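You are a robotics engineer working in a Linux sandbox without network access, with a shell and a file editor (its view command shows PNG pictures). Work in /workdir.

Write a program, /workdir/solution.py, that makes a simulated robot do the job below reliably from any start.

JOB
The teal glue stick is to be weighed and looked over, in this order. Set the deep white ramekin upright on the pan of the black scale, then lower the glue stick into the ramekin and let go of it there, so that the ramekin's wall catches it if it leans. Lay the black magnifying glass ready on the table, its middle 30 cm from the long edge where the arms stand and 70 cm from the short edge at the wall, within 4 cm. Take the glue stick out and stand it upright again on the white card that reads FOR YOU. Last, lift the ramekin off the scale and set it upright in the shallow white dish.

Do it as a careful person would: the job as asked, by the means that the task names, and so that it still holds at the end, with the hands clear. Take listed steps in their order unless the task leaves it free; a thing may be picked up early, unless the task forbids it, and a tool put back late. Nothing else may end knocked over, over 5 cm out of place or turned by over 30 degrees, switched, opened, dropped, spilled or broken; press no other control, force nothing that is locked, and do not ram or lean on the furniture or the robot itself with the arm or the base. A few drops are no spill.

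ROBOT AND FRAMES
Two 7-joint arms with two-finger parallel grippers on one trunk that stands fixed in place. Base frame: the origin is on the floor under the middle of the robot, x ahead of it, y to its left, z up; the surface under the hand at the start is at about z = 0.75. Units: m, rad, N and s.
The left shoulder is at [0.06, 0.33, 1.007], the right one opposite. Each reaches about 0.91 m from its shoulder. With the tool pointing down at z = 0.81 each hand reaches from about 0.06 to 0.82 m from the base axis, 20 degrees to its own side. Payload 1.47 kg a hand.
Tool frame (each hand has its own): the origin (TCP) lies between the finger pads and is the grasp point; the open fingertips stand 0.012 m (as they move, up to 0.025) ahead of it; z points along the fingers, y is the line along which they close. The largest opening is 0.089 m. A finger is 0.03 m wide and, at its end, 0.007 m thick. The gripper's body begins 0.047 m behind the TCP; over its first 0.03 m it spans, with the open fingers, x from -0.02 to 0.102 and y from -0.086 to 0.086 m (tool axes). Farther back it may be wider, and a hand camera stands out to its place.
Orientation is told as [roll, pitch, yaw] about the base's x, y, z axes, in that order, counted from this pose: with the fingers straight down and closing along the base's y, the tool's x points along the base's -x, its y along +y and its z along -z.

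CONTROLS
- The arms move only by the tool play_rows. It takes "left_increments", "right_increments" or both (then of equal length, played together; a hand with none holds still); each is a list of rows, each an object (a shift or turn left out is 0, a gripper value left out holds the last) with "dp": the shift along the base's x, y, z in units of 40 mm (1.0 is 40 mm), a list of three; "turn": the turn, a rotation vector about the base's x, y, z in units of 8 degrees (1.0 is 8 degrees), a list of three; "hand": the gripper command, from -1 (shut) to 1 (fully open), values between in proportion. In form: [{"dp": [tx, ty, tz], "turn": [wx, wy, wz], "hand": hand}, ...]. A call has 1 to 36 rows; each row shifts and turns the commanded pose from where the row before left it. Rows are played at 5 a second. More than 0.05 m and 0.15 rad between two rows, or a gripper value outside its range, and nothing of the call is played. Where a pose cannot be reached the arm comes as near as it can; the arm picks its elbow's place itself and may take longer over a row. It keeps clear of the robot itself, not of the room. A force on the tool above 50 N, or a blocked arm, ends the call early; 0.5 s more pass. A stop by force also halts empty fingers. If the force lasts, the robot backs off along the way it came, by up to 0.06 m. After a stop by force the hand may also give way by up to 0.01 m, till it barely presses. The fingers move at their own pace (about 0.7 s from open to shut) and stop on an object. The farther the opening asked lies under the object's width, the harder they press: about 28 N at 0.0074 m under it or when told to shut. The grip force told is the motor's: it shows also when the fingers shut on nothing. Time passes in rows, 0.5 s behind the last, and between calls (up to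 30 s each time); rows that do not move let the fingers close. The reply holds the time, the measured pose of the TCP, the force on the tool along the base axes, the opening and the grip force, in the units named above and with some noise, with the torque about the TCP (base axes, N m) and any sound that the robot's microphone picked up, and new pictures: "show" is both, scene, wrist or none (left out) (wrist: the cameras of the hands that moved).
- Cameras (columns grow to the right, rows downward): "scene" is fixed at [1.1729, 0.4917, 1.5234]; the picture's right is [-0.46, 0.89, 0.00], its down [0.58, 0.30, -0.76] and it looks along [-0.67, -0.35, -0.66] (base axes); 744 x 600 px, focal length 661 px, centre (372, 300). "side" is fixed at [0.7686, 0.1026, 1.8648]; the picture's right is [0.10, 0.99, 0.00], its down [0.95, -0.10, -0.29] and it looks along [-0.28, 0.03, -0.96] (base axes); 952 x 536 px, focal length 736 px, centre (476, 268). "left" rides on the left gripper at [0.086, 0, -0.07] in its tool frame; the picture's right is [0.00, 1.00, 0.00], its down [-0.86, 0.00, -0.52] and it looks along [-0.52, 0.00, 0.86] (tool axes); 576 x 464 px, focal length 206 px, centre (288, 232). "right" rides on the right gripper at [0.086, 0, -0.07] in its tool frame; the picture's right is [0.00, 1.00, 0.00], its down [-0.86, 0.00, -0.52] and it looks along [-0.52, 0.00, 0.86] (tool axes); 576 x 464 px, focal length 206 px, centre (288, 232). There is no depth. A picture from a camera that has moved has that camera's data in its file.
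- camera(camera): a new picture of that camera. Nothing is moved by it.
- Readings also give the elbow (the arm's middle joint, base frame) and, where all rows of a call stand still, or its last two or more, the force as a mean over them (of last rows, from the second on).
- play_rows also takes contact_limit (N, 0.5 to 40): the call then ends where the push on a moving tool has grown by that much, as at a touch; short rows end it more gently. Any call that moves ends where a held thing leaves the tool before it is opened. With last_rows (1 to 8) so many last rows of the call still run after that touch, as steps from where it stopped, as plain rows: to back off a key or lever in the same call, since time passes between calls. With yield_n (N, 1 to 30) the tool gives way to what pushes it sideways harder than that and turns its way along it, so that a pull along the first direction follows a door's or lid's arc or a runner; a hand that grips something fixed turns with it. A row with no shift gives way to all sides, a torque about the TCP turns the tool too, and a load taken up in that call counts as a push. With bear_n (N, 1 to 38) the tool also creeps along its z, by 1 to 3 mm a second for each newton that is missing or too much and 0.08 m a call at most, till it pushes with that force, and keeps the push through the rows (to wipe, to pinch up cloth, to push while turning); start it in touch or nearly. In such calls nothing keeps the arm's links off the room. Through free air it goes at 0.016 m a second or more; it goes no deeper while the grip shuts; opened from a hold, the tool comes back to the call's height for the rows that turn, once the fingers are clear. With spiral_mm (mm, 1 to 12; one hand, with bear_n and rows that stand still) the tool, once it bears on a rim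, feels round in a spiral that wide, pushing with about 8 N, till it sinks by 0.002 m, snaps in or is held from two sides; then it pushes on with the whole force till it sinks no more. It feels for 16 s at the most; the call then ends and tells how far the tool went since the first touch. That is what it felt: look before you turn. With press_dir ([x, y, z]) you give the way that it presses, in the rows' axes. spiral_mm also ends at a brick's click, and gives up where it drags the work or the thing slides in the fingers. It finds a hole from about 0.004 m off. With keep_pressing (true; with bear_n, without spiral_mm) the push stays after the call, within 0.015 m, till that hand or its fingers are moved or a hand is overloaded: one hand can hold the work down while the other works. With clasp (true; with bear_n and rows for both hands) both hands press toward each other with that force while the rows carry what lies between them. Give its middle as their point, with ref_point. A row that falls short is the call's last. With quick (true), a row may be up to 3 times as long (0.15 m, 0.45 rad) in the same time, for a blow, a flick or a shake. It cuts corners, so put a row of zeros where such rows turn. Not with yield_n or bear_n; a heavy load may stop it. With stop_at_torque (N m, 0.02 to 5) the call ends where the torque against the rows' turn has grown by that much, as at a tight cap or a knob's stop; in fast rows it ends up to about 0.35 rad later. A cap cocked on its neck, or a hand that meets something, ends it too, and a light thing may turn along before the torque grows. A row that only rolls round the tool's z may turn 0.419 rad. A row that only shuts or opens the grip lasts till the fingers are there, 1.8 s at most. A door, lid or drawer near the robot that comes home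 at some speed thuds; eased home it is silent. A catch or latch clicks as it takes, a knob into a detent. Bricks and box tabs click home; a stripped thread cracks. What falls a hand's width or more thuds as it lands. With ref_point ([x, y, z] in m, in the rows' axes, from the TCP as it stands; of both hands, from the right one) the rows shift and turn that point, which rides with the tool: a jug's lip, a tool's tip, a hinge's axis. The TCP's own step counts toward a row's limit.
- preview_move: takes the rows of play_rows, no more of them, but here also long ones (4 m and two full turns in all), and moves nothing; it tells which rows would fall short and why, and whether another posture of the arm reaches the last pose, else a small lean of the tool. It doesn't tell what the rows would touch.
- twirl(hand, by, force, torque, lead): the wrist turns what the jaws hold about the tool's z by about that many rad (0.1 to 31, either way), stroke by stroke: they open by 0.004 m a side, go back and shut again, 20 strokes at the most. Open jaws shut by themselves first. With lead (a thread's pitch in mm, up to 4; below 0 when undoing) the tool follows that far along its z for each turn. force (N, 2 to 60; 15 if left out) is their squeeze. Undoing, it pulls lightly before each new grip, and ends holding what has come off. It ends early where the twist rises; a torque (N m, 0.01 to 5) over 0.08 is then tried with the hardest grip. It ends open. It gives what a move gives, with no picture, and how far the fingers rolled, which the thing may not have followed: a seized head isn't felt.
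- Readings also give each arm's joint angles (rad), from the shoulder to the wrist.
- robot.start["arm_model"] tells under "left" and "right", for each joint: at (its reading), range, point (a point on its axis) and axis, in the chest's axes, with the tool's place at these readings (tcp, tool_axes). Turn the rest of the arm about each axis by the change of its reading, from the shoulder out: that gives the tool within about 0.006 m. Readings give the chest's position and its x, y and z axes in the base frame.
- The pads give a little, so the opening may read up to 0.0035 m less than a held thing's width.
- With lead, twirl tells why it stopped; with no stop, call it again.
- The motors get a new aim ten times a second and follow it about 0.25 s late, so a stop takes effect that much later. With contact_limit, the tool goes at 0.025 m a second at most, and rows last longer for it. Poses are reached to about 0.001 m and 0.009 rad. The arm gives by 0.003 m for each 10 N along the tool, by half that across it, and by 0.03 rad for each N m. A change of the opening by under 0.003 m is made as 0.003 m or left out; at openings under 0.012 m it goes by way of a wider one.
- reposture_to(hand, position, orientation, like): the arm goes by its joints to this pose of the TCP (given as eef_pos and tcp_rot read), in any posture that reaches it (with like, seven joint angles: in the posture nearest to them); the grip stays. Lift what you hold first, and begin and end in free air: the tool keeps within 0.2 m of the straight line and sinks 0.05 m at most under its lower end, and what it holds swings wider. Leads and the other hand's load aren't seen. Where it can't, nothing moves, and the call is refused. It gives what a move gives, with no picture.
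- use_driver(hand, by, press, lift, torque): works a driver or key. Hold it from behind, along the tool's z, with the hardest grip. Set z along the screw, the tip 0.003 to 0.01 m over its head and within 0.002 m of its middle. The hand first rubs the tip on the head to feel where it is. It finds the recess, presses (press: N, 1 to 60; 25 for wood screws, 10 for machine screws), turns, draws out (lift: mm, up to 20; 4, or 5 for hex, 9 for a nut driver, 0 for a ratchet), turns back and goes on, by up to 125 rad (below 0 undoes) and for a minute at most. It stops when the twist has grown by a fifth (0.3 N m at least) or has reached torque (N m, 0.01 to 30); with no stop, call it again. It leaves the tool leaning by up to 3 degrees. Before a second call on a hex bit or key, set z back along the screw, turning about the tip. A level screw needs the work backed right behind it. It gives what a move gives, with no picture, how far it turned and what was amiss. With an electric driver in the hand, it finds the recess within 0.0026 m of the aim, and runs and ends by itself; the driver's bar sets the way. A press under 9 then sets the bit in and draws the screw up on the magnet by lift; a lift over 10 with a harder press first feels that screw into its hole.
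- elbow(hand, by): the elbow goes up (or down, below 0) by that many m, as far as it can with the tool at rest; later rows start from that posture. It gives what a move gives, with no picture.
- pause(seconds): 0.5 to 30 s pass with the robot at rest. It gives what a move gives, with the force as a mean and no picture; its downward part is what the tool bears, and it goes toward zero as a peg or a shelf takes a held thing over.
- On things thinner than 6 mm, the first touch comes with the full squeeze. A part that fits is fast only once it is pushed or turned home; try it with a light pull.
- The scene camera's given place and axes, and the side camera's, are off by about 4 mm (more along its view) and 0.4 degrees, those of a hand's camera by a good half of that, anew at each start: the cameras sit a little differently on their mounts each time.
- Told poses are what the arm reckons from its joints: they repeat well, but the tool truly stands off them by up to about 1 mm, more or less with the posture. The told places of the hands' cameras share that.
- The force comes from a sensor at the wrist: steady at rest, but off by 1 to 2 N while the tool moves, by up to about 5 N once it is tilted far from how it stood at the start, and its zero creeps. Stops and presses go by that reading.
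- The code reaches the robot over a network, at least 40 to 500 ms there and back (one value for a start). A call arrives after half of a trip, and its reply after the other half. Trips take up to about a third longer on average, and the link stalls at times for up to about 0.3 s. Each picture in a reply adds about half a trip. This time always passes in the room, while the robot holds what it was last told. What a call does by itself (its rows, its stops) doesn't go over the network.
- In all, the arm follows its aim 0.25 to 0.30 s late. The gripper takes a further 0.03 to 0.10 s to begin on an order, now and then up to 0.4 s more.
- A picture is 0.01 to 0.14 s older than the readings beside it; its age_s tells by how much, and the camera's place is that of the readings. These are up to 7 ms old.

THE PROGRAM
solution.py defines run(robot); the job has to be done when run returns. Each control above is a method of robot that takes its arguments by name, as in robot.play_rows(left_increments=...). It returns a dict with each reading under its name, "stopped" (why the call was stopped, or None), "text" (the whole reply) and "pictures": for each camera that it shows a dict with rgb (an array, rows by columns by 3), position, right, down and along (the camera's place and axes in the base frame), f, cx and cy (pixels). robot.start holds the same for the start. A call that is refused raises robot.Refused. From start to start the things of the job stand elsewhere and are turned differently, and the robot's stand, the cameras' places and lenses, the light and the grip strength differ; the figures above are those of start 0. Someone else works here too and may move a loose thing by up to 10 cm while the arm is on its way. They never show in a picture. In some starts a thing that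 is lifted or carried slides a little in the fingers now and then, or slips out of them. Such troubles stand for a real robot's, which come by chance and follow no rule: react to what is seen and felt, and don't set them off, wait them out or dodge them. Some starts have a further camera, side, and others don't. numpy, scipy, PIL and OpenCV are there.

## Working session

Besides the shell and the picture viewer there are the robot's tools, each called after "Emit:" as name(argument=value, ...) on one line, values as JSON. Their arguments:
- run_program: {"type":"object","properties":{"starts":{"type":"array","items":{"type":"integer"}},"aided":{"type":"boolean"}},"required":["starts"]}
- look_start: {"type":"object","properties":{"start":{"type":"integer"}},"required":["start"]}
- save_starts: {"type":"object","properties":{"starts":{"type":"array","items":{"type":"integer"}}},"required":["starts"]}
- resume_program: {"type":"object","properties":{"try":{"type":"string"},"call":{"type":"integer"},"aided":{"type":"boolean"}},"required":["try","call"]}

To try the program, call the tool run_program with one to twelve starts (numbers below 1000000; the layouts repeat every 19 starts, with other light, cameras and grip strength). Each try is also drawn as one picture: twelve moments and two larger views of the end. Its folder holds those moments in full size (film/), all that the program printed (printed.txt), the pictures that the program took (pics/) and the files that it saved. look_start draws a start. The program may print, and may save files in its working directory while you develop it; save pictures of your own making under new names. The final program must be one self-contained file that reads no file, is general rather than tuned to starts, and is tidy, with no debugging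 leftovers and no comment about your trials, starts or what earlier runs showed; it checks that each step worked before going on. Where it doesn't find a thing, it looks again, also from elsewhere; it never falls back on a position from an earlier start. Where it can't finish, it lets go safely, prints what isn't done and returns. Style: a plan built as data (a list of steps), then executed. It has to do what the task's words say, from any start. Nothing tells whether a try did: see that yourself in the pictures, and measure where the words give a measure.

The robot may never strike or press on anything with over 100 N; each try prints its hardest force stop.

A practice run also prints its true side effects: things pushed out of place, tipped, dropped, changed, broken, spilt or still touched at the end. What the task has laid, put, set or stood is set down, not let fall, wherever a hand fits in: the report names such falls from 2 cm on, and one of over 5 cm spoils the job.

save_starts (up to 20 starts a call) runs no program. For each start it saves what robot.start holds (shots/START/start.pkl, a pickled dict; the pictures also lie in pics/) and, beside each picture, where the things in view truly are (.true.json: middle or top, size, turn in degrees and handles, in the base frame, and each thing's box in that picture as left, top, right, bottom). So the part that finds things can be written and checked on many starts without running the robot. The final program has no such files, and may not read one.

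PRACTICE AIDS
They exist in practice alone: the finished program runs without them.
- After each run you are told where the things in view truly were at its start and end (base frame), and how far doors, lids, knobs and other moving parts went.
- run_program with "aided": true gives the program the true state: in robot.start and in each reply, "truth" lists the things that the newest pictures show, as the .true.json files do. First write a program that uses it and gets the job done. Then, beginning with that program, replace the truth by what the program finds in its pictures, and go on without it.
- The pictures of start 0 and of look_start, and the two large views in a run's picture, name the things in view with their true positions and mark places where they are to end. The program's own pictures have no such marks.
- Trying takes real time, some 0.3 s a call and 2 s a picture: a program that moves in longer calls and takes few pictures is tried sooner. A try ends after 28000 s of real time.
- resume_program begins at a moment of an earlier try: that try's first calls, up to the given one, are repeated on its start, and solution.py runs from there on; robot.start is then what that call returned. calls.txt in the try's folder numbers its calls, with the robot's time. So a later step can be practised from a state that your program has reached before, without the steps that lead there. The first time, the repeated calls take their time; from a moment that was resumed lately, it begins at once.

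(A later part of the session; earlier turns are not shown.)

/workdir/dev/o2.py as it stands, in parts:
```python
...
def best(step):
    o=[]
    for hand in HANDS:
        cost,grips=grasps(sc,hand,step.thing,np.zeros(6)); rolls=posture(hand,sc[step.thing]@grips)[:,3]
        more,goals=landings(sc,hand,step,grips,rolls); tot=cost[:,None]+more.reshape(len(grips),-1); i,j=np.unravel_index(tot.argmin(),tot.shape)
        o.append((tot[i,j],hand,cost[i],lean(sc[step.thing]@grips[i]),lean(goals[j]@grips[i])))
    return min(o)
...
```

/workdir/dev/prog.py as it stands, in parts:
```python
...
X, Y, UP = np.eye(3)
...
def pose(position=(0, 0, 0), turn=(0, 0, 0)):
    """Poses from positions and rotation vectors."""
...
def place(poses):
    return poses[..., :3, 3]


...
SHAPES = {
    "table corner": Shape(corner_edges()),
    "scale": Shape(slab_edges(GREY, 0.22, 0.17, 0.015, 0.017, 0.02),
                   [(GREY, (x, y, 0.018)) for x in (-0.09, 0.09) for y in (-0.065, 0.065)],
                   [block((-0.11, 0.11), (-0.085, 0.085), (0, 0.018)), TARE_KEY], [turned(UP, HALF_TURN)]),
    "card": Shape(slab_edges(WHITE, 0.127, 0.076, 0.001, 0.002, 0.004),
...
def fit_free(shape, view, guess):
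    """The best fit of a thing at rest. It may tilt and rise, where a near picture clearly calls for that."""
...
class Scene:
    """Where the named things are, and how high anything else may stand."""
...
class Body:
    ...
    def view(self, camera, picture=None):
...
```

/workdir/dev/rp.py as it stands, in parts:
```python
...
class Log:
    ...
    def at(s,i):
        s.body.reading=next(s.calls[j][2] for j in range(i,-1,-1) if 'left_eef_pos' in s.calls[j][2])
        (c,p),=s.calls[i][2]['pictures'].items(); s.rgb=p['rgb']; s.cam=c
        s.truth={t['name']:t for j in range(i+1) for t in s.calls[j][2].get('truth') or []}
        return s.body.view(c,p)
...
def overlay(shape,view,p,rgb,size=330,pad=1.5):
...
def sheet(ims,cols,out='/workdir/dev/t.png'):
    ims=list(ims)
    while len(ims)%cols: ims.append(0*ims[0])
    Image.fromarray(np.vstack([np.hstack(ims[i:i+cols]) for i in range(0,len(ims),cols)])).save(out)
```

Emit:
run_program(starts=[200,201,202,203,204,205,206,207,208])

```text
start 200: the program ran to its end; ended at 358 s after 228 calls; force stops 0; side effects: none; picture: runs/015_start200/film.png
truly, at the start (base frame, m): bead bowl middle [0.618, 0.209, 0.773], turned -102.0 degrees; bead scale pan top [0.578, -0.06, 0.768], turned -90.0 degrees; glue stick middle [0.719, 0.077, 0.798], turned -106.0 degrees; magnifying glass middle [0.519, 0.432, 0.759], turned 24.0 degrees; craft table top [0.92, -0.06, 0.75], turned 90.0 degrees; gift card middle [0.524, -0.38, 0.751], turned 150.0 degrees; dish top [0.57, -0.219, 0.758], turned 95.0 degrees; bead scale tare button middle [0.474, -0.115, 0.769], slid to -0.0 (shut 0.0, open 0.002); press lever middle [0.857, 0.37, 0.94], turned to -0.0 degrees (shut 0.0, open 62.0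); bead scale middle [0.56, -0.06, 0.759], turned -90.0 degrees; start key of the curing box middle [0.755, 0.525, 0.849], slid to -0.0 (shut 0.0, open 0.002); bead dish middle [0.57, -0.219, 0.762], turned 95.0 degrees; finished badge middle [0.795, 0.26, 0.754], turned -80.0 degrees; press ram middle [0.87, 0.37, 0.838], slid to 0.0 (shut 0.0, open 0.022)
truly, at the end (base frame, m): bead bowl middle [0.571, -0.218, 0.789], turned -152.0 degrees; bead scale pan top [0.578, -0.06, 0.768], turned -90.0 degrees; glue stick middle [0.525, -0.38, 0.801], turned -152.0 degrees; magnifying glass middle [0.701, 0.086, 0.759], turned -30.0 degrees; craft table top [0.92, -0.06, 0.75], turned 90.0 degrees; gift card middle [0.524, -0.38, 0.751], turned 150.0 degrees; dish top [0.571, -0.219, 0.758], turned 95.0 degrees; bead dish middle [0.571, -0.219, 0.762], turned 95.0 degrees; bead scale tare button middle [0.474, -0.115, 0.769], slid to -0.0 (shut 0.0, open 0.002); green travel loom middle [0.678, -0.398, 0.765], turned 178.0 degrees; rubber stamp middle [0.68, -0.29, 0.786], turned -90.0 degrees; start key of the curing box middle [0.755, 0.525, 0.849], slid to -0.0 (shut 0.0, open 0.002)
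truly, parts that move: bead scale tare button slides from 0 (shut) to 2 (open) mm: -0 at the start, -0 to -0 on the way, -0 at the end; press lever turns from 0 (shut) to 62 (open) degrees: -0 at the start, -0 to -0 on the way, -0 at the end; start key of the curing box slides from 0 (shut) to 2 (open) mm: -0 at the start, -0 to -0 on the way, -0 at the end; press ram slides from 0 (shut) to 22 (open) mm: 0 at the start, 0 to 0 on the way, 0 at the end; curing drawer slides from 0 (shut) to 115 (open) mm: 0 at the start, 0 to 0 on the way, 0 at the end; sliding die slides from 0 (shut) to 100 (open) mm: 0 at the start, 0 to 0 on the way, 0 at the end; bead box lid turns from 0 (shut) to 186 (open) degrees: 186 at the start, 186 to 186 on the way, 186 at the end; ink pad lid turns from 0 (shut) to 180 (open) degrees: 180 at the start, 180 to 180 on the way, 180 at the end
[145] The magnifying glass is not where it was last seen.
[174] The magnifying glass slipped out of the fingers.
[204] The magnifying glass slipped out of the fingers.
[356] The job is done.

start 201: the program ran to its end; ended at 243 s after 162 calls; force stops 0; side effects: none; picture: runs/015_start201/film.png
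truly, at the start (base frame, m): bead bowl middle [0.798, 0.162, 0.773], turned 76.0 degrees; bead scale pan top [0.578, -0.06, 0.768], turned -90.0 degrees; glue stick middle [0.444, 0.281, 0.798], turned 91.0 degrees; magnifying glass middle [0.59, 0.373, 0.759], turned 60.0 degrees; craft table top [0.92, -0.06, 0.75], turned 90.0 degrees; gift card middle [0.473, -0.42, 0.751], turned 76.0 degrees; dish top [0.502, -0.279, 0.758], turned 76.0 degrees; bead scale tare button middle [0.474, -0.115, 0.769], slid to -0.0 (shut 0.0, open 0.002); bead scale middle [0.56, -0.06, 0.759], turned -90.0 degrees; bead dish middle [0.502, -0.279, 0.762], turned 76.0 degrees; rubber stamp middle [0.68, -0.29, 0.786], turned -90.0 degrees; ink pad middle [0.74, -0.19, 0.757], turned 90.0 degrees
truly, at the end (base frame, m): bead bowl middle [0.503, -0.279, 0.789], turned 50.0 degrees; bead scale pan top [0.578, -0.06, 0.768], turned -90.0 degrees; glue stick middle [0.472, -0.423, 0.801], turned 31.0 degrees; magnifying glass middle [0.699, 0.083, 0.759], turned -15.0 degrees; craft table top [0.92, -0.06, 0.75], turned 90.0 degrees; gift card middle [0.473, -0.42, 0.751], turned 76.0 degrees; dish top [0.502, -0.279, 0.758], turned 76.0 degrees; bead dish middle [0.502, -0.279, 0.762], turned 76.0 degrees; bead scale tare button middle [0.474, -0.115, 0.769], slid to -0.0 (shut 0.0, open 0.002); green travel loom middle [0.678, -0.398, 0.765], turned 178.0 degrees; rubber stamp middle [0.68, -0.29, 0.786], turned -90.0 degrees; start key of the curing box middle [0.755, 0.525, 0.849], slid to -0.0 (shut 0.0, open 0.002)
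truly, parts that move: bead scale tare button slides from 0 (shut) to 2 (open) mm: -0 at the start, -0 to -0 on the way, -0 at the end; start key of the curing box slides from 0 (shut) to 2 (open) mm: -0 at the start, -0 to -0 on the way, -0 at the end; curing drawer slides from 0 (shut) to 115 (open) mm: 0 at the start, 0 to 0 on the way, 0 at the end; press lever turns from 0 (shut) to 62 (open) degrees: -0 at the start, -0 to -0 on the way, -0 at the end; bead box lid turns from 0 (shut) to 186 (open) degrees: 186 at the start, 186 to 186 on the way, 186 at the end; ink pad lid turns from 0 (shut) to 180 (open) degrees: 180 at the start, 180 to 180 on the way, 180 at the end; sliding die slides from 0 (shut) to 100 (open) mm: 0 at the start, 0 to 0 on the way, 0 at the end; press ram slides from 0 (shut) to 22 (open) mm: 0 at the start, 0 to 0 on the way, 0 at the end
[242] The job is done.

start 202: the program ran to its end; ended at 285 s after 168 calls; force stops 0; side effects: none; picture: runs/015_start202/film.png
truly, at the start (base frame, m): bead bowl middle [0.562, 0.356, 0.773], turned -101.0 degrees; bead scale pan top [0.578, 0.04, 0.768], turned -90.0 degrees; glue stick middle [0.659, 0.22, 0.798], turned -63.0 degrees; magnifying glass middle [0.439, 0.284, 0.759], turned 85.0 degrees; craft table top [0.92, 0.04, 0.75], turned 90.0 degrees; gift card middle [0.611, -0.099, 0.751], turned -177.0 degrees; dish top [0.553, -0.309, 0.758], turned 81.0 degrees; bead scale tare button middle [0.474, -0.015, 0.769], slid to -0.0 (shut 0.0, open 0.002); bead scale middle [0.56, 0.04, 0.759], turned -90.0 degrees; start key of the curing box middle [0.755, 0.625, 0.849], slid to -0.0 (shut 0.0, open 0.002); press lever middle [0.858, 0.47, 0.94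], turned to -0.0 degrees (shut 0.0, open 62.0); finished badge middle [0.795, 0.36, 0.754], turned -80.0 degrees
truly, at the end (base frame, m): bead bowl middle [0.555, -0.309, 0.789], turned -155.0 degrees; bead scale pan top [0.578, 0.04, 0.768], turned -90.0 degrees; glue stick middle [0.612, -0.1, 0.801], turned -94.0 degrees; magnifying glass middle [0.697, 0.189, 0.759], turned -15.0 degrees; craft table top [0.92, 0.04, 0.75], turned 90.0 degrees; gift card middle [0.611, -0.099, 0.751], turned -177.0 degrees; dish top [0.554, -0.309, 0.758], turned 80.0 degrees; bead dish middle [0.554, -0.309, 0.762], turned 80.0 degrees; green travel loom middle [0.678, -0.298, 0.765], turned 178.0 degrees
truly, parts that move: bead scale tare button slides from 0 (shut) to 2 (open) mm: -0 at the start, -0 to -0 on the way, -0 at the end; start key of the curing box slides from 0 (shut) to 2 (open) mm: -0 at the start, -0 to -0 on the way, -0 at the end; press lever turns from 0 (shut) to 62 (open) degrees: -0 at the start, -0 to -0 on the way, -0 at the end; curing drawer slides from 0 (shut) to 115 (open) mm: 0 at the start, 0 to 0 on the way, 0 at the end; press ram slides from 0 (shut) to 22 (open) mm: 0 at the start, 0 to 0 on the way, 0 at the end; sliding die slides from 0 (shut) to 100 (open) mm: 0 at the start, 0 to 0 on the way, 0 at the end; ink pad lid turns from 0 (shut) to 180 (open) degrees: 180 at the start, 180 to 180 on the way, 180 at the end; bead box lid turns from 0 (shut) to 186 (open) degrees: 186 at the start, 186 to 186 on the way, 186 at the end
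[282] The job is done.

start 203: the program ran to its end; ended at 232 s after 177 calls; force stops 0; side effects: none; picture: runs/015_start203/film.png
truly, at the start (base frame, m): bead bowl middle [0.688, 0.112, 0.773], turned 109.0 degrees; bead scale pan top [0.528, -0.06, 0.768], turned -90.0 degrees; glue stick middle [0.609, 0.295, 0.798], turned 37.0 degrees; magnifying glass middle [0.461, 0.475, 0.759], turned -154.0 degrees; craft table top [0.87, -0.06, 0.75], turned 90.0 degrees; gift card middle [0.505, -0.255, 0.751], turned 145.0 degrees; dish top [0.498, -0.416, 0.758], turned 135.0 degrees; bead scale tare button middle [0.424, -0.115, 0.769], slid to -0.0 (shut 0.0, open 0.002); bead scale middle [0.51, -0.06, 0.759], turned -90.0 degrees; rubber stamp middle [0.63, -0.29, 0.786], turned -90.0 degrees; ink pad middle [0.69, -0.19, 0.757], turned 90.0 degrees; bead dish middle [0.498, -0.416, 0.762], turned 135.0 degrees; ink pad lid middle [0.764, -0.19, 0.754], turned to 180.0 degrees (shut 0.0, open 180.0); green travel loom middle [0.628, -0.398, 0.765], turned 178.0 degrees; press lever middle [0.808, 0.37, 0.94], turned to -0.0 degrees (shut 0.0, open 62.0)
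truly, at the end (base frame, m): bead bowl middle [0.5, -0.416, 0.789], turned 30.0 degrees; bead scale pan top [0.528, -0.06, 0.768], turned -90.0 degrees; glue stick middle [0.505, -0.256, 0.801], turned -7.0 degrees; magnifying glass middle [0.651, 0.088, 0.759], turned 135.0 degrees; craft table top [0.87, -0.06, 0.75], turned 90.0 degrees; gift card middle [0.505, -0.255, 0.751], turned 145.0 degrees; dish top [0.499, -0.416, 0.758], turned 135.0 degrees; bead dish middle [0.499, -0.416, 0.762], turned 135.0 degrees; green travel loom middle [0.628, -0.398, 0.765], turned 178.0 degrees; start key of the curing box middle [0.705, 0.525, 0.849], slid to -0.0 (shut 0.0, open 0.002); rubber stamp middle [0.63, -0.29, 0.786], turned -90.0 degrees; bead scale tare button middle [0.424, -0.115, 0.769], slid to -0.0 (shut 0.0, open 0.002); wired bead bangle middle [0.69, -0.495, 0.757], turned 130.0 degrees
truly, parts that move: bead scale tare button slides from 0 (shut) to 2 (open) mm: -0 at the start, -0 to -0 on the way, -0 at the end; ink pad lid turns from 0 (shut) to 180 (open) degrees: 180 at the start, 180 to 180 on the way, 180 at the end; press lever turns from 0 (shut) to 62 (open) degrees: -0 at the start, -0 to -0 on the way, -0 at the end; start key of the curing box slides from 0 (shut) to 2 (open) mm: -0 at the start, -0 to -0 on the way, -0 at the end; curing drawer slides from 0 (shut) to 115 (open) mm: 0 at the start, 0 to 0 on the way, 0 at the end; press ram slides from 0 (shut) to 22 (open) mm: 0 at the start, 0 to 0 on the way, 0 at the end; bead box lid turns from 0 (shut) to 186 (open) degrees: 186 at the start, 186 to 186 on the way, 186 at the end; sliding die slides from 0 (shut) to 100 (open) mm: 0 at the start, 0 to 0 on the way, 0 at the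 end
[231] The job is done.

start 204: the program ran to its end; ended at 250 s after 163 calls; force stops 0; side effects: none; picture: runs/015_start204/film.png
truly, at the start (base frame, m): bead bowl middle [0.637, 0.244, 0.773], turned -134.0 degrees; bead scale pan top [0.528, 0.04, 0.768], turned -90.0 degrees; glue stick middle [0.712, 0.135, 0.798], turned 109.0 degrees; magnifying glass middle [0.416, 0.408, 0.759], turned -98.0 degrees; craft table top [0.87, 0.04, 0.75], turned 90.0 degrees; gift card middle [0.482, -0.29, 0.751], turned 107.0 degrees; dish top [0.438, -0.138, 0.758], turned -55.0 degrees; bead scale tare button middle [0.424, -0.015, 0.769], slid to -0.0 (shut 0.0, open 0.002); bead dish middle [0.438, -0.138, 0.762], turned -55.0 degrees; bead scale middle [0.51, 0.04, 0.759], turned -90.0 degrees; rubber stamp middle [0.63, -0.19, 0.786], turned -90.0 degrees; ink pad middle [0.69, -0.09, 0.757], turned 90.0 degrees; green travel loom middle [0.628, -0.298, 0.765], turned 178.0 degrees; ink pad lid middle [0.764, -0.09, 0.754], turned to 180.0 degrees (shut 0.0, open 180.0)
truly, at the end (base frame, m): bead bowl middle [0.438, -0.137, 0.789], turned 174.0 degrees; bead scale pan top [0.528, 0.04, 0.768], turned -90.0 degrees; glue stick middle [0.483, -0.291, 0.801], turned 65.0 degrees; magnifying glass middle [0.652, 0.189, 0.759], turned -30.0 degrees; craft table top [0.87, 0.04, 0.75], turned 90.0 degrees; gift card middle [0.482, -0.29, 0.751], turned 107.0 degrees; dish top [0.439, -0.138, 0.758], turned -55.0 degrees; bead dish middle [0.439, -0.138, 0.762], turned -55.0 degrees; green travel loom middle [0.628, -0.298, 0.765], turned 178.0 degrees; box lid middle [0.66, -0.55, 0.782], turned 90.0 degrees; start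 key of the curing box middle [0.705, 0.625, 0.849], slid to -0.0 (shut 0.0, open 0.002); wired bead bangle middle [0.69, -0.395, 0.757], turned 130.0 degrees
truly, parts that move: bead scale tare button slides from 0 (shut) to 2 (open) mm: -0 at the start, -0 to -0 on the way, -0 at the end; ink pad lid turns from 0 (shut) to 180 (open) degrees: 180 at the start, 180 to 180 on the way, 180 at the end; start key of the curing box slides from 0 (shut) to 2 (open) mm: -0 at the start, -0 to -0 on the way, -0 at the end; press lever turns from 0 (shut) to 62 (open) degrees: -0 at the start, -0 to -0 on the way, -0 at the end; curing drawer slides from 0 (shut) to 115 (open) mm: 0 at the start, 0 to 0 on the way, 0 at the end; press ram slides from 0 (shut) to 22 (open) mm: 0 at the start, 0 to 0 on the way, 0 at the end; sliding die slides from 0 (shut) to 100 (open) mm: 0 at the start, 0 to 0 on the way, 0 at the end; bead box lid turns from 0 (shut) to 186 (open) degrees: 186 at the start, 186 to 186 on the way, 186 at the end
[249] The job is done.

start 205: the program ran to its end; ended at 230 s after 163 calls; force stops 0; side effects: none; picture: runs/015_start205/film.png
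truly, at the start (base frame, m): bead bowl middle [0.676, 0.209, 0.773], turned -42.0 degrees; bead scale pan top [0.528, -0.01, 0.768], turned -90.0 degrees; glue stick middle [0.694, 0.082, 0.798], turned 172.0 degrees; magnifying glass middle [0.517, 0.472, 0.759], turned -56.0 degrees; craft table top [0.87, -0.01, 0.75], turned 90.0 degrees; gift card middle [0.451, -0.194, 0.751], turned 43.0 degrees; dish top [0.441, -0.376, 0.758], turned 117.0 degrees; bead scale tare button middle [0.424, -0.065, 0.769], slid to -0.0 (shut 0.0, open 0.002); bead scale middle [0.51, -0.01, 0.759], turned -90.0 degrees; rubber stamp middle [0.63, -0.24, 0.786], turned -90.0 degrees; ink pad middle [0.69, -0.14, 0.757], turned 90.0 degrees; press lever middle [0.808, 0.42, 0.94], turned to -0.0 degrees (shut 0.0, open 62.0); bead dish middle [0.441, -0.376, 0.762], turned 117.0 degrees; green travel loom middle [0.628, -0.348, 0.765], turned 178.0 degrees; ink pad lid middle [0.764, -0.14, 0.754], turned to 180.0 degrees (shut 0.0, open 180.0); finished badge middle [0.745, 0.31, 0.754], turned -80.0 degrees
truly, at the end (base frame, m): bead bowl middle [0.442, -0.376, 0.789], turned -118.0 degrees; bead scale pan top [0.528, -0.01, 0.768], turned -90.0 degrees; glue stick middle [0.451, -0.195, 0.801], turned 142.0 degrees; magnifying glass middle [0.65, 0.137, 0.759], turned -30.0 degrees; craft table top [0.87, -0.01, 0.75], turned 90.0 degrees; gift card middle [0.451, -0.194, 0.751], turned 43.0 degrees; dish top [0.442, -0.376, 0.758], turned 117.0 degrees; bead dish middle [0.442, -0.376, 0.762], turned 117.0 degrees; green travel loom middle [0.628, -0.348, 0.765], turned 178.0 degrees; start key of the curing box middle [0.705, 0.575, 0.849], slid to -0.0 (shut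 0.0, open 0.002); rubber stamp middle [0.63, -0.24, 0.786], turned -90.0 degrees; wired bead bangle middle [0.69, -0.445, 0.757], turned 130.0 degrees; box lid middle [0.66, -0.6, 0.782], turned 90.0 degrees
truly, parts that move: bead scale tare button slides from 0 (shut) to 2 (open) mm: -0 at the start, -0 to -0 on the way, -0 at the end; press lever turns from 0 (shut) to 62 (open) degrees: -0 at the start, -0 to -0 on the way, -0 at the end; ink pad lid turns from 0 (shut) to 180 (open) degrees: 180 at the start, 180 to 180 on the way, 180 at the end; start key of the curing box slides from 0 (shut) to 2 (open) mm: -0 at the start, -0 to -0 on the way, -0 at the end; press ram slides from 0 (shut) to 22 (open) mm: 0 at the start, 0 to 0 on the way, 0 at the end; curing drawer slides from 0 (shut) to 115 (open) mm: 0 at the start, 0 to 0 on the way, 0 at the end; sliding die slides from 0 (shut) to 100 (open) mm: 0 at the start, 0 to 0 on the way, 0 at the end; bead box lid turns from 0 (shut) to 186 (open) degrees: 186 at the start, 186 to 186 on the way, 186 at the end
[229] The job is done.

start 206: the program ran to its end; ended at 216 s after 163 calls; force stops 0; side effects: none; picture: runs/015_start206/film.png
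truly, at the start (base frame, m): bead bowl middle [0.708, 0.224, 0.773], turned -33.0 degrees; bead scale pan top [0.528, 0.04, 0.768], turned -90.0 degrees; glue stick middle [0.372, 0.182, 0.798], turned 155.0 degrees; magnifying glass middle [0.494, 0.348, 0.759], turned -111.0 degrees; craft table top [0.87, 0.04, 0.75], turned 90.0 degrees; gift card middle [0.479, -0.156, 0.751], turned 83.0 degrees; dish top [0.514, -0.312, 0.758], turned 5.0 degrees; bead scale tare button middle [0.424, -0.015, 0.769], slid to -0.0 (shut 0.0, open 0.002); bead scale middle [0.51, 0.04, 0.759], turned -90.0 degrees; press lever middle [0.807, 0.47, 0.94], turned to -0.0 degrees (shut 0.0, open 62.0); finished badge middle [0.745, 0.36, 0.754], turned -80.0 degrees; rubber stamp middle [0.63, -0.19, 0.786], turned -90.0 degrees; bead dish middle [0.514, -0.312, 0.762], turned 5.0 degrees; press ram middle [0.82, 0.47, 0.838], slid to 0.0 (shut 0.0, open 0.022); ink pad middle [0.69, -0.09, 0.757], turned 90.0 degrees; start key of the curing box middle [0.705, 0.625, 0.849], slid to -0.0 (shut 0.0, open 0.002)
truly, at the end (base frame, m): bead bowl middle [0.515, -0.312, 0.789], turned -101.0 degrees; bead scale pan top [0.528, 0.04, 0.768], turned -90.0 degrees; glue stick middle [0.48, -0.157, 0.801], turned 132.0 degrees; magnifying glass middle [0.65, 0.189, 0.759], turned -15.0 degrees; craft table top [0.87, 0.04, 0.75], turned 90.0 degrees; gift card middle [0.479, -0.156, 0.751], turned 83.0 degrees; dish top [0.515, -0.312, 0.758], turned 5.0 degrees; bead dish middle [0.515, -0.312, 0.762], turned 5.0 degrees; green travel loom middle [0.628, -0.298, 0.765], turned 178.0 degrees; box lid middle [0.66, -0.55, 0.782], turned 90.0 degrees; start key of the curing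 box middle [0.705, 0.625, 0.849], slid to -0.0 (shut 0.0, open 0.002); wired bead bangle middle [0.69, -0.395, 0.757], turned 130.0 degrees
truly, parts that move: bead scale tare button slides from 0 (shut) to 2 (open) mm: -0 at the start, -0 to -0 on the way, -0 at the end; press lever turns from 0 (shut) to 62 (open) degrees: -0 at the start, -0 to -0 on the way, -0 at the end; press ram slides from 0 (shut) to 22 (open) mm: 0 at the start, 0 to 0 on the way, 0 at the end; start key of the curing box slides from 0 (shut) to 2 (open) mm: -0 at the start, -0 to -0 on the way, -0 at the end; curing drawer slides from 0 (shut) to 115 (open) mm: 0 at the start, 0 to 0 on the way, 0 at the end; sliding die slides from 0 (shut) to 100 (open) mm: 0 at the start, 0 to 0 on the way, 0 at the end; bead box lid turns from 0 (shut) to 186 (open) degrees: 186 at the start, 186 to 186 on the way, 186 at the end; ink pad lid turns from 0 (shut) to 180 (open) degrees: 180 at the start, 180 to 180 on the way, 180 at the end
[215] The job is done.

start 207: the program ran to its end; ended at 246 s after 162 calls; force stops 0; side effects: none; picture: runs/015_start207/film.png
truly, at the start (base frame, m): bead bowl middle [0.652, 0.212, 0.773], turned 93.0 degrees; bead scale pan top [0.528, 0.04, 0.768], turned -90.0 degrees; glue stick middle [0.615, 0.31, 0.798], turned -95.0 degrees; magnifying glass middle [0.406, 0.372, 0.759], turned -108.0 degrees; craft table top [0.87, 0.04, 0.75], turned 90.0 degrees; gift card middle [0.398, -0.215, 0.751], turned 55.0 degrees; dish top [0.54, -0.14, 0.758], turned 90.0 degrees; bead scale tare button middle [0.424, -0.015, 0.769], slid to -0.0 (shut 0.0, open 0.002); bead dish middle [0.54, -0.14, 0.762], turned 90.0 degrees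; bead scale middle [0.51, 0.04, 0.759], turned -90.0 degrees; rubber stamp middle [0.63, -0.19, 0.786], turned -90.0 degrees; ink pad middle [0.69, -0.09, 0.757], turned 90.0 degrees; green travel loom middle [0.628, -0.298, 0.765], turned 178.0 degrees; ink pad lid middle [0.764, -0.09, 0.754], turned to 180.0 degrees (shut 0.0, open 180.0); press lever middle [0.807, 0.47, 0.94], turned to -0.0 degrees (shut 0.0, open 62.0)
truly, at the end (base frame, m): bead bowl middle [0.54, -0.14, 0.789], turned 45.0 degrees; bead scale pan top [0.528, 0.04, 0.768], turned -90.0 degrees; glue stick middle [0.399, -0.214, 0.801], turned -140.0 degrees; magnifying glass middle [0.649, 0.188, 0.759], turned -14.0 degrees; craft table top [0.87, 0.04, 0.75], turned 90.0 degrees; gift card middle [0.398, -0.215, 0.751], turned 55.0 degrees; dish top [0.54, -0.14, 0.758], turned 90.0 degrees; green travel loom middle [0.628, -0.298, 0.765], turned 178.0 degrees; box lid middle [0.66, -0.55, 0.782], turned 90.0 degrees; start key of the curing box middle [0.705, 0.625, 0.849], slid to -0.0 (shut 0.0, open 0.002); bead dish middle [0.54, -0.14, 0.762], turned 90.0 degrees; wired bead bangle middle [0.69, -0.395, 0.757], turned 130.0 degrees
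truly, parts that move: bead scale tare button slides from 0 (shut) to 2 (open) mm: -0 at the start, -0 to -0 on the way, -0 at the end; ink pad lid turns from 0 (shut) to 180 (open) degrees: 180 at the start, 180 to 180 on the way, 180 at the end; press lever turns from 0 (shut) to 62 (open) degrees: -0 at the start, -0 to -0 on the way, -0 at the end; curing drawer slides from 0 (shut) to 115 (open) mm: 0 at the start, 0 to 0 on the way, 0 at the end; press ram slides from 0 (shut) to 22 (open) mm: 0 at the start, 0 to 0 on the way, 0 at the end; sliding die slides from 0 (shut) to 100 (open) mm: 0 at the start, 0 to 0 on the way, 0 at the end; bead box lid turns from 0 (shut) to 186 (open) degrees: 186 at the start, 186 to 186 on the way, 186 at the end; start key of the curing box slides from 0 (shut) to 2 (open) mm: -0 at the start, -0 to -0 on the way, -0 at the end
[245] The job is done.

start 208: the program ran to its end; ended at 239 s after 169 calls; force stops 0; side effects: none; picture: runs/015_start208/film.png
truly, at the start (base frame, m): bead bowl middle [0.508, 0.497, 0.773], turned -68.0 degrees; bead scale pan top [0.578, -0.01, 0.768], turned -90.0 degrees; glue stick middle [0.708, 0.104, 0.798], turned 78.0 degrees; magnifying glass middle [0.572, 0.277, 0.759], turned 118.0 degrees; craft table top [0.92, -0.01, 0.75], turned 90.0 degrees; gift card middle [0.446, -0.228, 0.751], turned -68.0 degrees; dish top [0.579, -0.246, 0.758], turned -92.0 degrees; bead scale tare button middle [0.474, -0.065, 0.769], slid to -0.0 (shut 0.0, open 0.002); bead scale middle [0.56, -0.01, 0.759], turned -90.0 degrees; bead dish middle [0.579, -0.246, 0.762], turned -92.0 degrees; rubber stamp middle [0.68, -0.24, 0.786], turned -90.0 degrees;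 ink pad middle [0.74, -0.14, 0.757], turned 90.0 degrees
truly, at the end (base frame, m): bead bowl middle [0.579, -0.246, 0.789], turned -129.0 degrees; bead scale pan top [0.578, -0.01, 0.768], turned -90.0 degrees; glue stick middle [0.446, -0.227, 0.801], turned 48.0 degrees; magnifying glass middle [0.701, 0.135, 0.759], turned -15.0 degrees; craft table top [0.92, -0.01, 0.75], turned 90.0 degrees; gift card middle [0.446, -0.228, 0.751], turned -68.0 degrees; dish top [0.579, -0.246, 0.758], turned -93.0 degrees; bead dish middle [0.579, -0.246, 0.762], turned -93.0 degrees; green travel loom middle [0.678, -0.348, 0.765], turned 178.0 degrees
truly, parts that move: bead scale tare button slides from 0 (shut) to 2 (open) mm: -0 at the start, -0 to -0 on the way, -0 at the end; start key of the curing box slides from 0 (shut) to 2 (open) mm: -0 at the start, -0 to -0 on the way, -0 at the end; curing drawer slides from 0 (shut) to 115 (open) mm: 0 at the start, 0 to 0 on the way, 0 at the end; press lever turns from 0 (shut) to 62 (open) degrees: -0 at the start, -0 to -0 on the way, -0 at the end; press ram slides from 0 (shut) to 22 (open) mm: 0 at the start, 0 to 0 on the way, 0 at the end; sliding die slides from 0 (shut) to 100 (open) mm: 0 at the start, 0 to 0 on the way, 0 at the end; ink pad lid turns from 0 (shut) to 180 (open) degrees: 180 at the start, 180 to 180 on the way, 180 at the end; bead box lid turns from 0 (shut) to 186 (open) degrees: 186 at the start, 186 to 186 on the way, 186 at the end
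[238] The job is done.
```

```bash
cd /workdir; sed -n '/lay the magnifying/,/Done: lay/p' runs/015_start200/trace.txt | cut -c1-200 | sed 's/q \[[^]]*\]//' | head -80; cd dev; python - <<'E'
import pickle,glob
for r in sorted(glob.glob('/workdir/runs/01[45]*')):
    calls,_=pickle.load(open(r+'/log.pkl','rb'))
    out=[]
    for n,k,x in calls:
        if n=='play_rows':
            h='left' if 'left_increments' in k else 'right'
            if k[h+'_increments']==[{'hand':-1.0}]: out.append(f"{x[h+'_gripper_width']*1000:.1f}/{x[h+'_gripper_force']:.0f}")
    print(r[-8:],out)
E
```

```text
[128|65] GRASP lay the magnifying glass ready False ('left', array([0.506, 0.427, 0.778, 0.221, 0.   , 0.   ])) 0.0s
[133|66]  rows left 1 [ 0.578 -0.057  0.937] w 0.0455 F [0.3, 0.3, 0.2]  
[137|67]  rows left 16 [0.507 0.427 0.857] w 0.0455 F [0.1, -0.4, 0.2]  
[138|68]  rows left 1 [0.507 0.426 0.858] w 0.0455 F [-0.2, 0.0, 0.5]  
[140|70] confirm magnifying glass True [0.517 0.433 0.75 ] q0.68 s1.00 d1.4 
[142|71]  rows left 3 [0.505 0.427 0.828] w 0.0455 F [-0.2, 0.1, 0.3]  
[143|73] confirm magnifying glass False [0.517 0.433 0.75 ] q0.68 s1.00 d1.4 
[145|78] SEARCH magnifying glass (0.15,) True [0.524 0.345 0.75 ] q0.68 s0.84 d1.4  0.7s
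[145|78] >> The magnifying glass is not where it was last seen.
[145|79] GRASP lay the magnifying glass ready False ('left', array([0.515, 0.336, 0.778, 0.742, 0.   , 0.   ])) 0.1s
[150|80]  rows left 1 [0.505 0.427 0.844] w 0.0455 F [-0.4, 0.1, 0.4]  
[152|81]  rows left 5 [0.515 0.336 0.858] w 0.0455 F [0.3, 0.1, 0.6]  
[153|82]  rows left 1 [0.515 0.337 0.858] w 0.0455 F [0.4, 0.1, 0.3]  
[154|84] confirm magnifying glass True [0.523 0.345 0.75 ] q0.70 s1.00 d1.4 
[156|85]  rows left 3 [0.514 0.335 0.828] w 0.0455 F [0.0, 0.1, 0.5]  
[158|87] confirm magnifying glass True [0.523 0.345 0.75 ] q0.68 s1.00 d1.2 
[162|88]  rows left 13 [0.514 0.335 0.777] w 0.0455 F [0.5, 0.0, 0.5]  
[163|90] confirm magnifying glass True [0.523 0.345 0.75 ] q0.62 s1.00 d0.9 
[165|91]  rows left 1 [0.514 0.335 0.777] w 0.02 F [0.3, -0.1, 0.6]  
[165|92] landing lay the magnifying glass ready False [ 0.689  0.094  0.777 -0.168 -0.007 -0.005] 0.0s
[168|93]  rows left 4 [0.514 0.335 0.814] w 0.0 F [0.4, -0.2, 0.7]  stopped in row 4 (left hand): the held thing 
[174|96]  rows left 6 [0.513 0.336 0.894] w 0.0 F [0.2, 0.0, 0.5]  
[174|96] >> The magnifying glass slipped out of the fingers.
[175|101] SEARCH magnifying glass (0.15,) True [0.522 0.342 0.75 ] q0.69 s0.91 d1.6  0.7s
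[175|102] GRASP lay the magnifying glass ready False ('left', array([0.513, 0.333, 0.778, 0.744, 0.   , 0.   ])) 0.0s
[180|103]  rows left 2 [0.513 0.333 0.858] w 0.0 F [0.3, 0.3, 0.0]  
[182|104]  rows left 1 [0.513 0.333 0.858] w 0.0455 F [0.4, 0.3, 0.2]  
[183|106] confirm magnifying glass True [0.522 0.342 0.75 ] q0.70 s1.00 d1.4 
[185|107]  rows left 3 [0.512 0.333 0.827] w 0.0455 F [0.4, -0.4, 0.6]  
[186|109] confirm magnifying glass True [0.522 0.342 0.75 ] q0.69 s1.00 d1.2 
[190|110]  rows left 13 [0.512 0.333 0.779] w 0.0455 F [0.4, 0.3, 0.0]  
[192|112] confirm magnifying glass True [0.522 0.342 0.75 ] q0.62 s1.00 d0.9 
[194|113]  rows left 1 [0.512 0.333 0.779] w 0.02 F [0.3, 0.2, 0.0]  
[194|114] landing lay the magnifying glass ready False [ 0.689  0.095  0.779 -0.167 -0.005  0.003] 0.0s
[196|115]  rows left 4 [0.512 0.333 0.814] w 0.02 F [0.5, 0.3, -0.7]  
[198|116]  rows left 23 [0.506 0.245 0.814] w 0.0 F [0.6, 0.3, 0.4]  stopped in row 6 (left hand): the held thing 
[204|119]  rows left 6 [0.506 0.244 0.894] w 0.0 F [0.3, 0.0, 0.3]  
[204|119] >> The magnifying glass slipped out of the fingers.
[206|124] SEARCH magnifying glass (0.15,) True [0.517 0.283 0.75 ] q0.73 s0.95 d1.6  0.6s
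[206|125] GRASP lay the magnifying glass ready False ('left', array([0.506, 0.276, 0.778, 0.691, 0.   , 0.   ])) 0.1s
[211|126]  rows left 3 [0.506 0.277 0.858] w 0.0 F [0.2, 0.0, 0.4]  
[212|127]  rows left 1 [0.506 0.276 0.858] w 0.0455 F [0.2, 0.0, 0.1]  
[214|129] confirm magnifying glass True [0.517 0.283 0.75 ] q0.70 s1.00 d1.4 
[216|130]  rows left 3 [0.505 0.276 0.828] w 0.0455 F [0.4, 0.2, 0.2]  
[217|132] confirm magnifying glass True [0.517 0.283 0.75 ] q0.70 s1.00 d1.2 
[221|133]  rows left 13 [0.506 0.276 0.778] w 0.0455 F [0.3, -0.2, 0.5]  
[223|135] confirm magnifying glass True [0.516 0.283 0.75 ] q0.63 s1.00 d0.9 
[225|136]  rows left 1 [0.506 0.276 0.778] w 0.02 F [0.1, -0.1, 0.3]  
[225|137] landing lay the magnifying glass ready False [ 0.69   0.095  0.778 -0.159  0.     0.   ] 0.0s
[227|138]  rows left 4 [0.505 0.276 0.812] w 0.02 F [0.5, 0.1, -0.6]  
[232|139]  rows left 19 [0.69  0.094 0.863] w 0.02 F [-0.1, -0.3, -0.5]  
[233|141] in hand magnifying glass [-15.  -2.  26.] 
[233|142] landing lay the magnifying glass ready False [ 0.688  0.094  0.776 -0.159  0.042 -0.044] 0.0s
[236|143]  rows left 2 [0.687 0.094 0.863] w 0.02 F [-0.1, 0.1, -0.5]  
[241|144]  rows left 32 [0.688 0.094 0.779] w 0.02 F [0.4, 0.2, 0.6]  stopped in row 23 (left hand): the force on t
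[243|145]  rows left 11 [0.687 0.094 0.779] w 0.02 F [0.4, -0.1, 1.0]  stopped in row 3 (left hand): the force on th
[244|146]  rows left 1 [0.687 0.094 0.779] w 0.0455 F [0.1, 0.2, 0.5]  
[246|147]  rows left 6 [0.687 0.094 0.858] w 0.0455 F [0.1, 0.1, 0.0]  
[248|149] confirm magnifying glass True [0.7   0.087 0.75 ] q0.75 s1.00 d1.4 
[248|149] >> Done: lay the magnifying glass ready
start190 ['8.4/22', '24.8/23', '19.6/23', '24.4/23', '7.6/24']
start191 ['8.4/28', '24.8/28', '20.4/28', '24.8/28', '8.0/28']
start192 ['8.7/28', '24.9/28', '19.6/28', '24.9/28', '7.6/28']
start193 ['7.4/26', '25.0/26', '19.9/26', '24.6/26', '8.6/26']
start194 ['7.6/22', '24.4/22', '16.8/22', '24.8/22', '8.0/22']
start195 ['8.4/28', '24.7/28', '19.7/28', '19.7/28', '24.7/28', '7.7/28']
start196 ['7.5/27', '24.8/27', '20.0/27', '24.4/27', '8.5/27']
start197 ['7.6/28', '24.8/28', '19.6/28', '24.8/28', '7.6/28']
start198 ['7.9/27', '24.5/28', '19.6/28', '24.8/28', '8.5/28']
start199 ['7.8/22', '24.8/22', '19.6/22', '24.4/22', '7.8/22']
start200 ['7.8/28', '24.8/28', '20.0/28', '20.0/28', '20.0/28', '24.8/28', '7.8/28']
start201 ['8.4/28', '24.8/28', '20.0/28', '24.8/28', '8.8/28']
start202 ['7.6/28', '24.8/28', '19.7/28', '24.8/28', '7.6/27']
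start203 ['7.6/28', '24.8/28', '20.0/28', '24.8/28', '8.4/28']
start204 ['7.2/28', '24.8/28', '19.6/28', '24.4/28', '7.5/28']
start205 ['7.7/22', '25.0/22', '19.5/22', '25.0/22', '7.7/22']
start206 ['7.6/28', '24.3/28', '19.8/28', '24.7/28', '8.0/28']
start207 ['7.9/25', '24.8/25', '20.0/25', '24.8/25', '7.6/25']
start208 ['7.6/28', '24.8/28', '20.1/28', '24.8/28', '8.9/27']
```

```bash
cd /workdir; sed -n '/lay the magnifying/,/Done: lay/p' runs/014_start194/trace.txt | cut -c1-170 | sed 's/q \[[^]]*\]//' | head -30; cd dev; cat > o9.py <<'E'
from rp import *
ims=[]
for run,calls,g in (('014_start191',(63,66,74),(0.584,0.471,-117)),('014_start194',(69,72,80),(0.46,0.189,110)),('014_start195',(63,66,69),(0.443,0.463,-91))):
    L=Log(run)
    for i in calls:
        v=L.at(i); best=None
        for off in (0,np.pi/2,np.pi,-np.pi/2):
            f=fit_free(SHAPES['magnifying glass'],v,pose((g[0],g[1],0.75),(np.radians(g[2])+off)*UP))
            if best is None or f.evidence>best.evidence: best=f
        print(run,i,place(best.pose),round(best.quality,2),best.seen)
        ims.append(overlay(SHAPES['magnifying glass'],v,best.pose,L.rgb,size=420,pad=1.3))
sheet(ims,3)
E
python o9.py
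```

```text
[110|65] GRASP lay the magnifying glass ready False ('left', array([ 0.463,  0.181,  0.781, -0.875, -0.   , -0.25 ])) 0.1s
[116|66]  rows left 11 [0.463 0.181 0.862] w 0.0464 F [0.1, -0.1, 0.2]  
[118|67]  rows left 1 [0.463 0.182 0.861] w 0.0464 F [0.3, -0.1, 0.5]  
[119|69] confirm magnifying glass True [0.46  0.189 0.75 ] q0.63 s1.00 d1.5 
[120|70]  rows left 3 [0.462 0.181 0.832] w 0.0464 F [0.1, 0.1, -0.1]  
[121|72] confirm magnifying glass False [0.46  0.189 0.75 ] q0.63 s1.00 d1.5 
[123|77] SEARCH magnifying glass (0.15,) True [0.46  0.188 0.75 ] q0.59 s1.00 d1.3  1.0s
[127|78]  rows left 13 [0.462 0.179 0.781] w 0.0464 F [-0.1, 0.3, 0.5]  
[128|80] confirm magnifying glass False [0.46  0.188 0.75 ] q0.59 s1.00 d1.3 
[130|85] SEARCH magnifying glass (0.15,) True [0.46  0.188 0.75 ] q0.57 s0.75 d1.0  1.0s
[132|86]  rows left 1 [0.464 0.179 0.783] w 0.0168 F [0.1, 0.4, 5.8]  
[132|87] landing lay the magnifying glass ready False [ 0.704  0.083  0.783 -0.165  0.005 -0.258] 0.0s
[134|88]  rows left 4 [0.462 0.179 0.816] w 0.0168 F [0.1, -0.1, -1.2]  
[138|89]  rows left 15 [0.704 0.083 0.819] w 0.0168 F [0.8, 0.1, -1.0]  
[139|91] in hand magnifying glass [-9. -0. 34.] 
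[139|92] landing lay the magnifying glass ready False [ 0.703  0.083  0.784 -0.165  0.005 -0.258] 0.0s
[140|93]  rows left 1 [0.703 0.083 0.819] w 0.0168 F [-0.5, -0.3, -0.7]  
[143|94]  rows left 19 [0.702 0.083 0.784] w 0.0168 F [-0.3, 0.5, -0.2]  stopped in row 11 (left hand): the force on t
[144|95]  rows left 10 [0.703 0.083 0.784] w 0.0168 F [0.0, 0.2, -0.3]  stopped in row 3 (left hand): the force on th
[145|96]  rows left 1 [0.703 0.083 0.784] w 0.0464 F [0.3, 0.2, 0.1]  
[147|97]  rows left 6 [0.703 0.084 0.863] w 0.0464 F [-0.1, 0.0, 0.2]  
[148|99] confirm magnifying glass True [0.696 0.087 0.75 ] q0.68 s1.00 d1.5 
[148|99] >> Done: lay the magnifying glass ready
014_start191 63 [0.585 0.471 0.75 ] 0.68 0.9636363636363636
014_start191 66 [0.585 0.471 0.75 ] 0.58 1.0
014_start191 74 [0.585 0.472 0.75 ] 0.54 1.0
014_start194 69 [0.46  0.189 0.75 ] 0.63 1.0
014_start194 72 [0.46  0.188 0.75 ] 0.59 1.0
014_start194 80 [0.459 0.188 0.75 ] 0.56 0.7454545454545455
014_start195 63 [0.442 0.464 0.75 ] 0.71 1.0
014_start195 66 [0.443 0.464 0.75 ] 0.7 1.0
014_start195 69 [0.443 0.464 0.75 ] 0.63 1.0
```

View /workdir/dev/t.png

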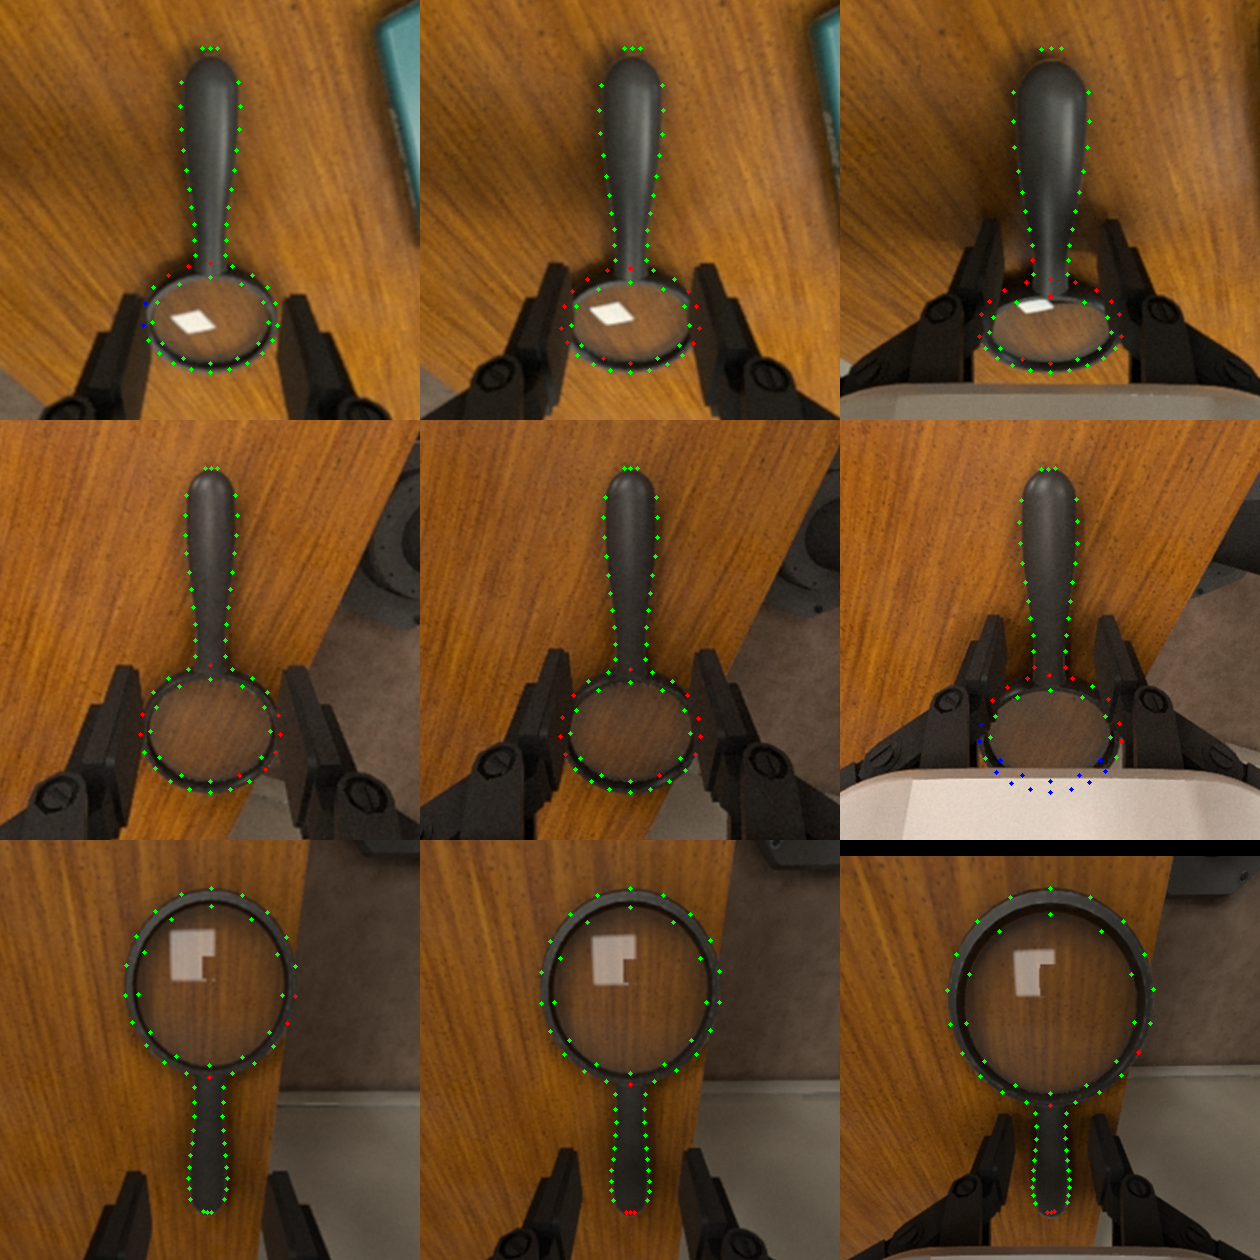

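```bash
cd /workdir/dev; cat > replay.py <<'E'
import sys,pickle,os,glob; sys.path.insert(0,'/workdir/dev')
import prog as P; from prog import *
class Replay:
    class Refused(Exception): pass
    def __init__(s,calls): s.calls=calls; s.start=calls[0][2]; s.n=0
    def __getattr__(s,name):
        def call(**k):
            s.n+=1; assert s.calls[s.n][0]==name,(s.n,name,s.calls[s.n][0]); return s.calls[s.n][2]
        return call
conf=Scene.confirm
for run in sys.argv[1:]:
    calls,_=pickle.load(open(run+'/log.pkl','rb')); r=Replay(calls); out=[]
    def c(self,name,view):
        before=dict(self.known); ok=conf(self,name,view); i=r.n
        while calls[i][0]!='camera' or norm(np.array(list(calls[i][2]['pictures'].values())[0]['position'])-view.eye)>0.01: i-=1
        out.append((name,i,before,ok)); return ok
    Scene.confirm=c; P.print=lambda *a:None
    try: P.run(r)
    except AssertionError as e: print(run,'diverged',e)
    pickle.dump(out,open(run+'/confirms.pkl','wb')); print(run,len(out),flush=True)
E
ls -d ../runs/01[45]* | xargs -P2 -n 10 timeout 575 python replay.py
```

```text
../runs/014_start190 30
../runs/015_start200 36
../runs/014_start191 28
../runs/015_start201 28
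../runs/014_start192 28
../runs/015_start202 28
../runs/015_start203 28
../runs/014_start193 28
../runs/015_start204 28
../runs/014_start194 28
../runs/015_start205 28
../runs/014_start195 31
../runs/015_start206 28
../runs/014_start196 28
../runs/015_start207 28
../runs/014_start197 30
../runs/015_start208 28
../runs/014_start198 28
../runs/014_start199 28
```

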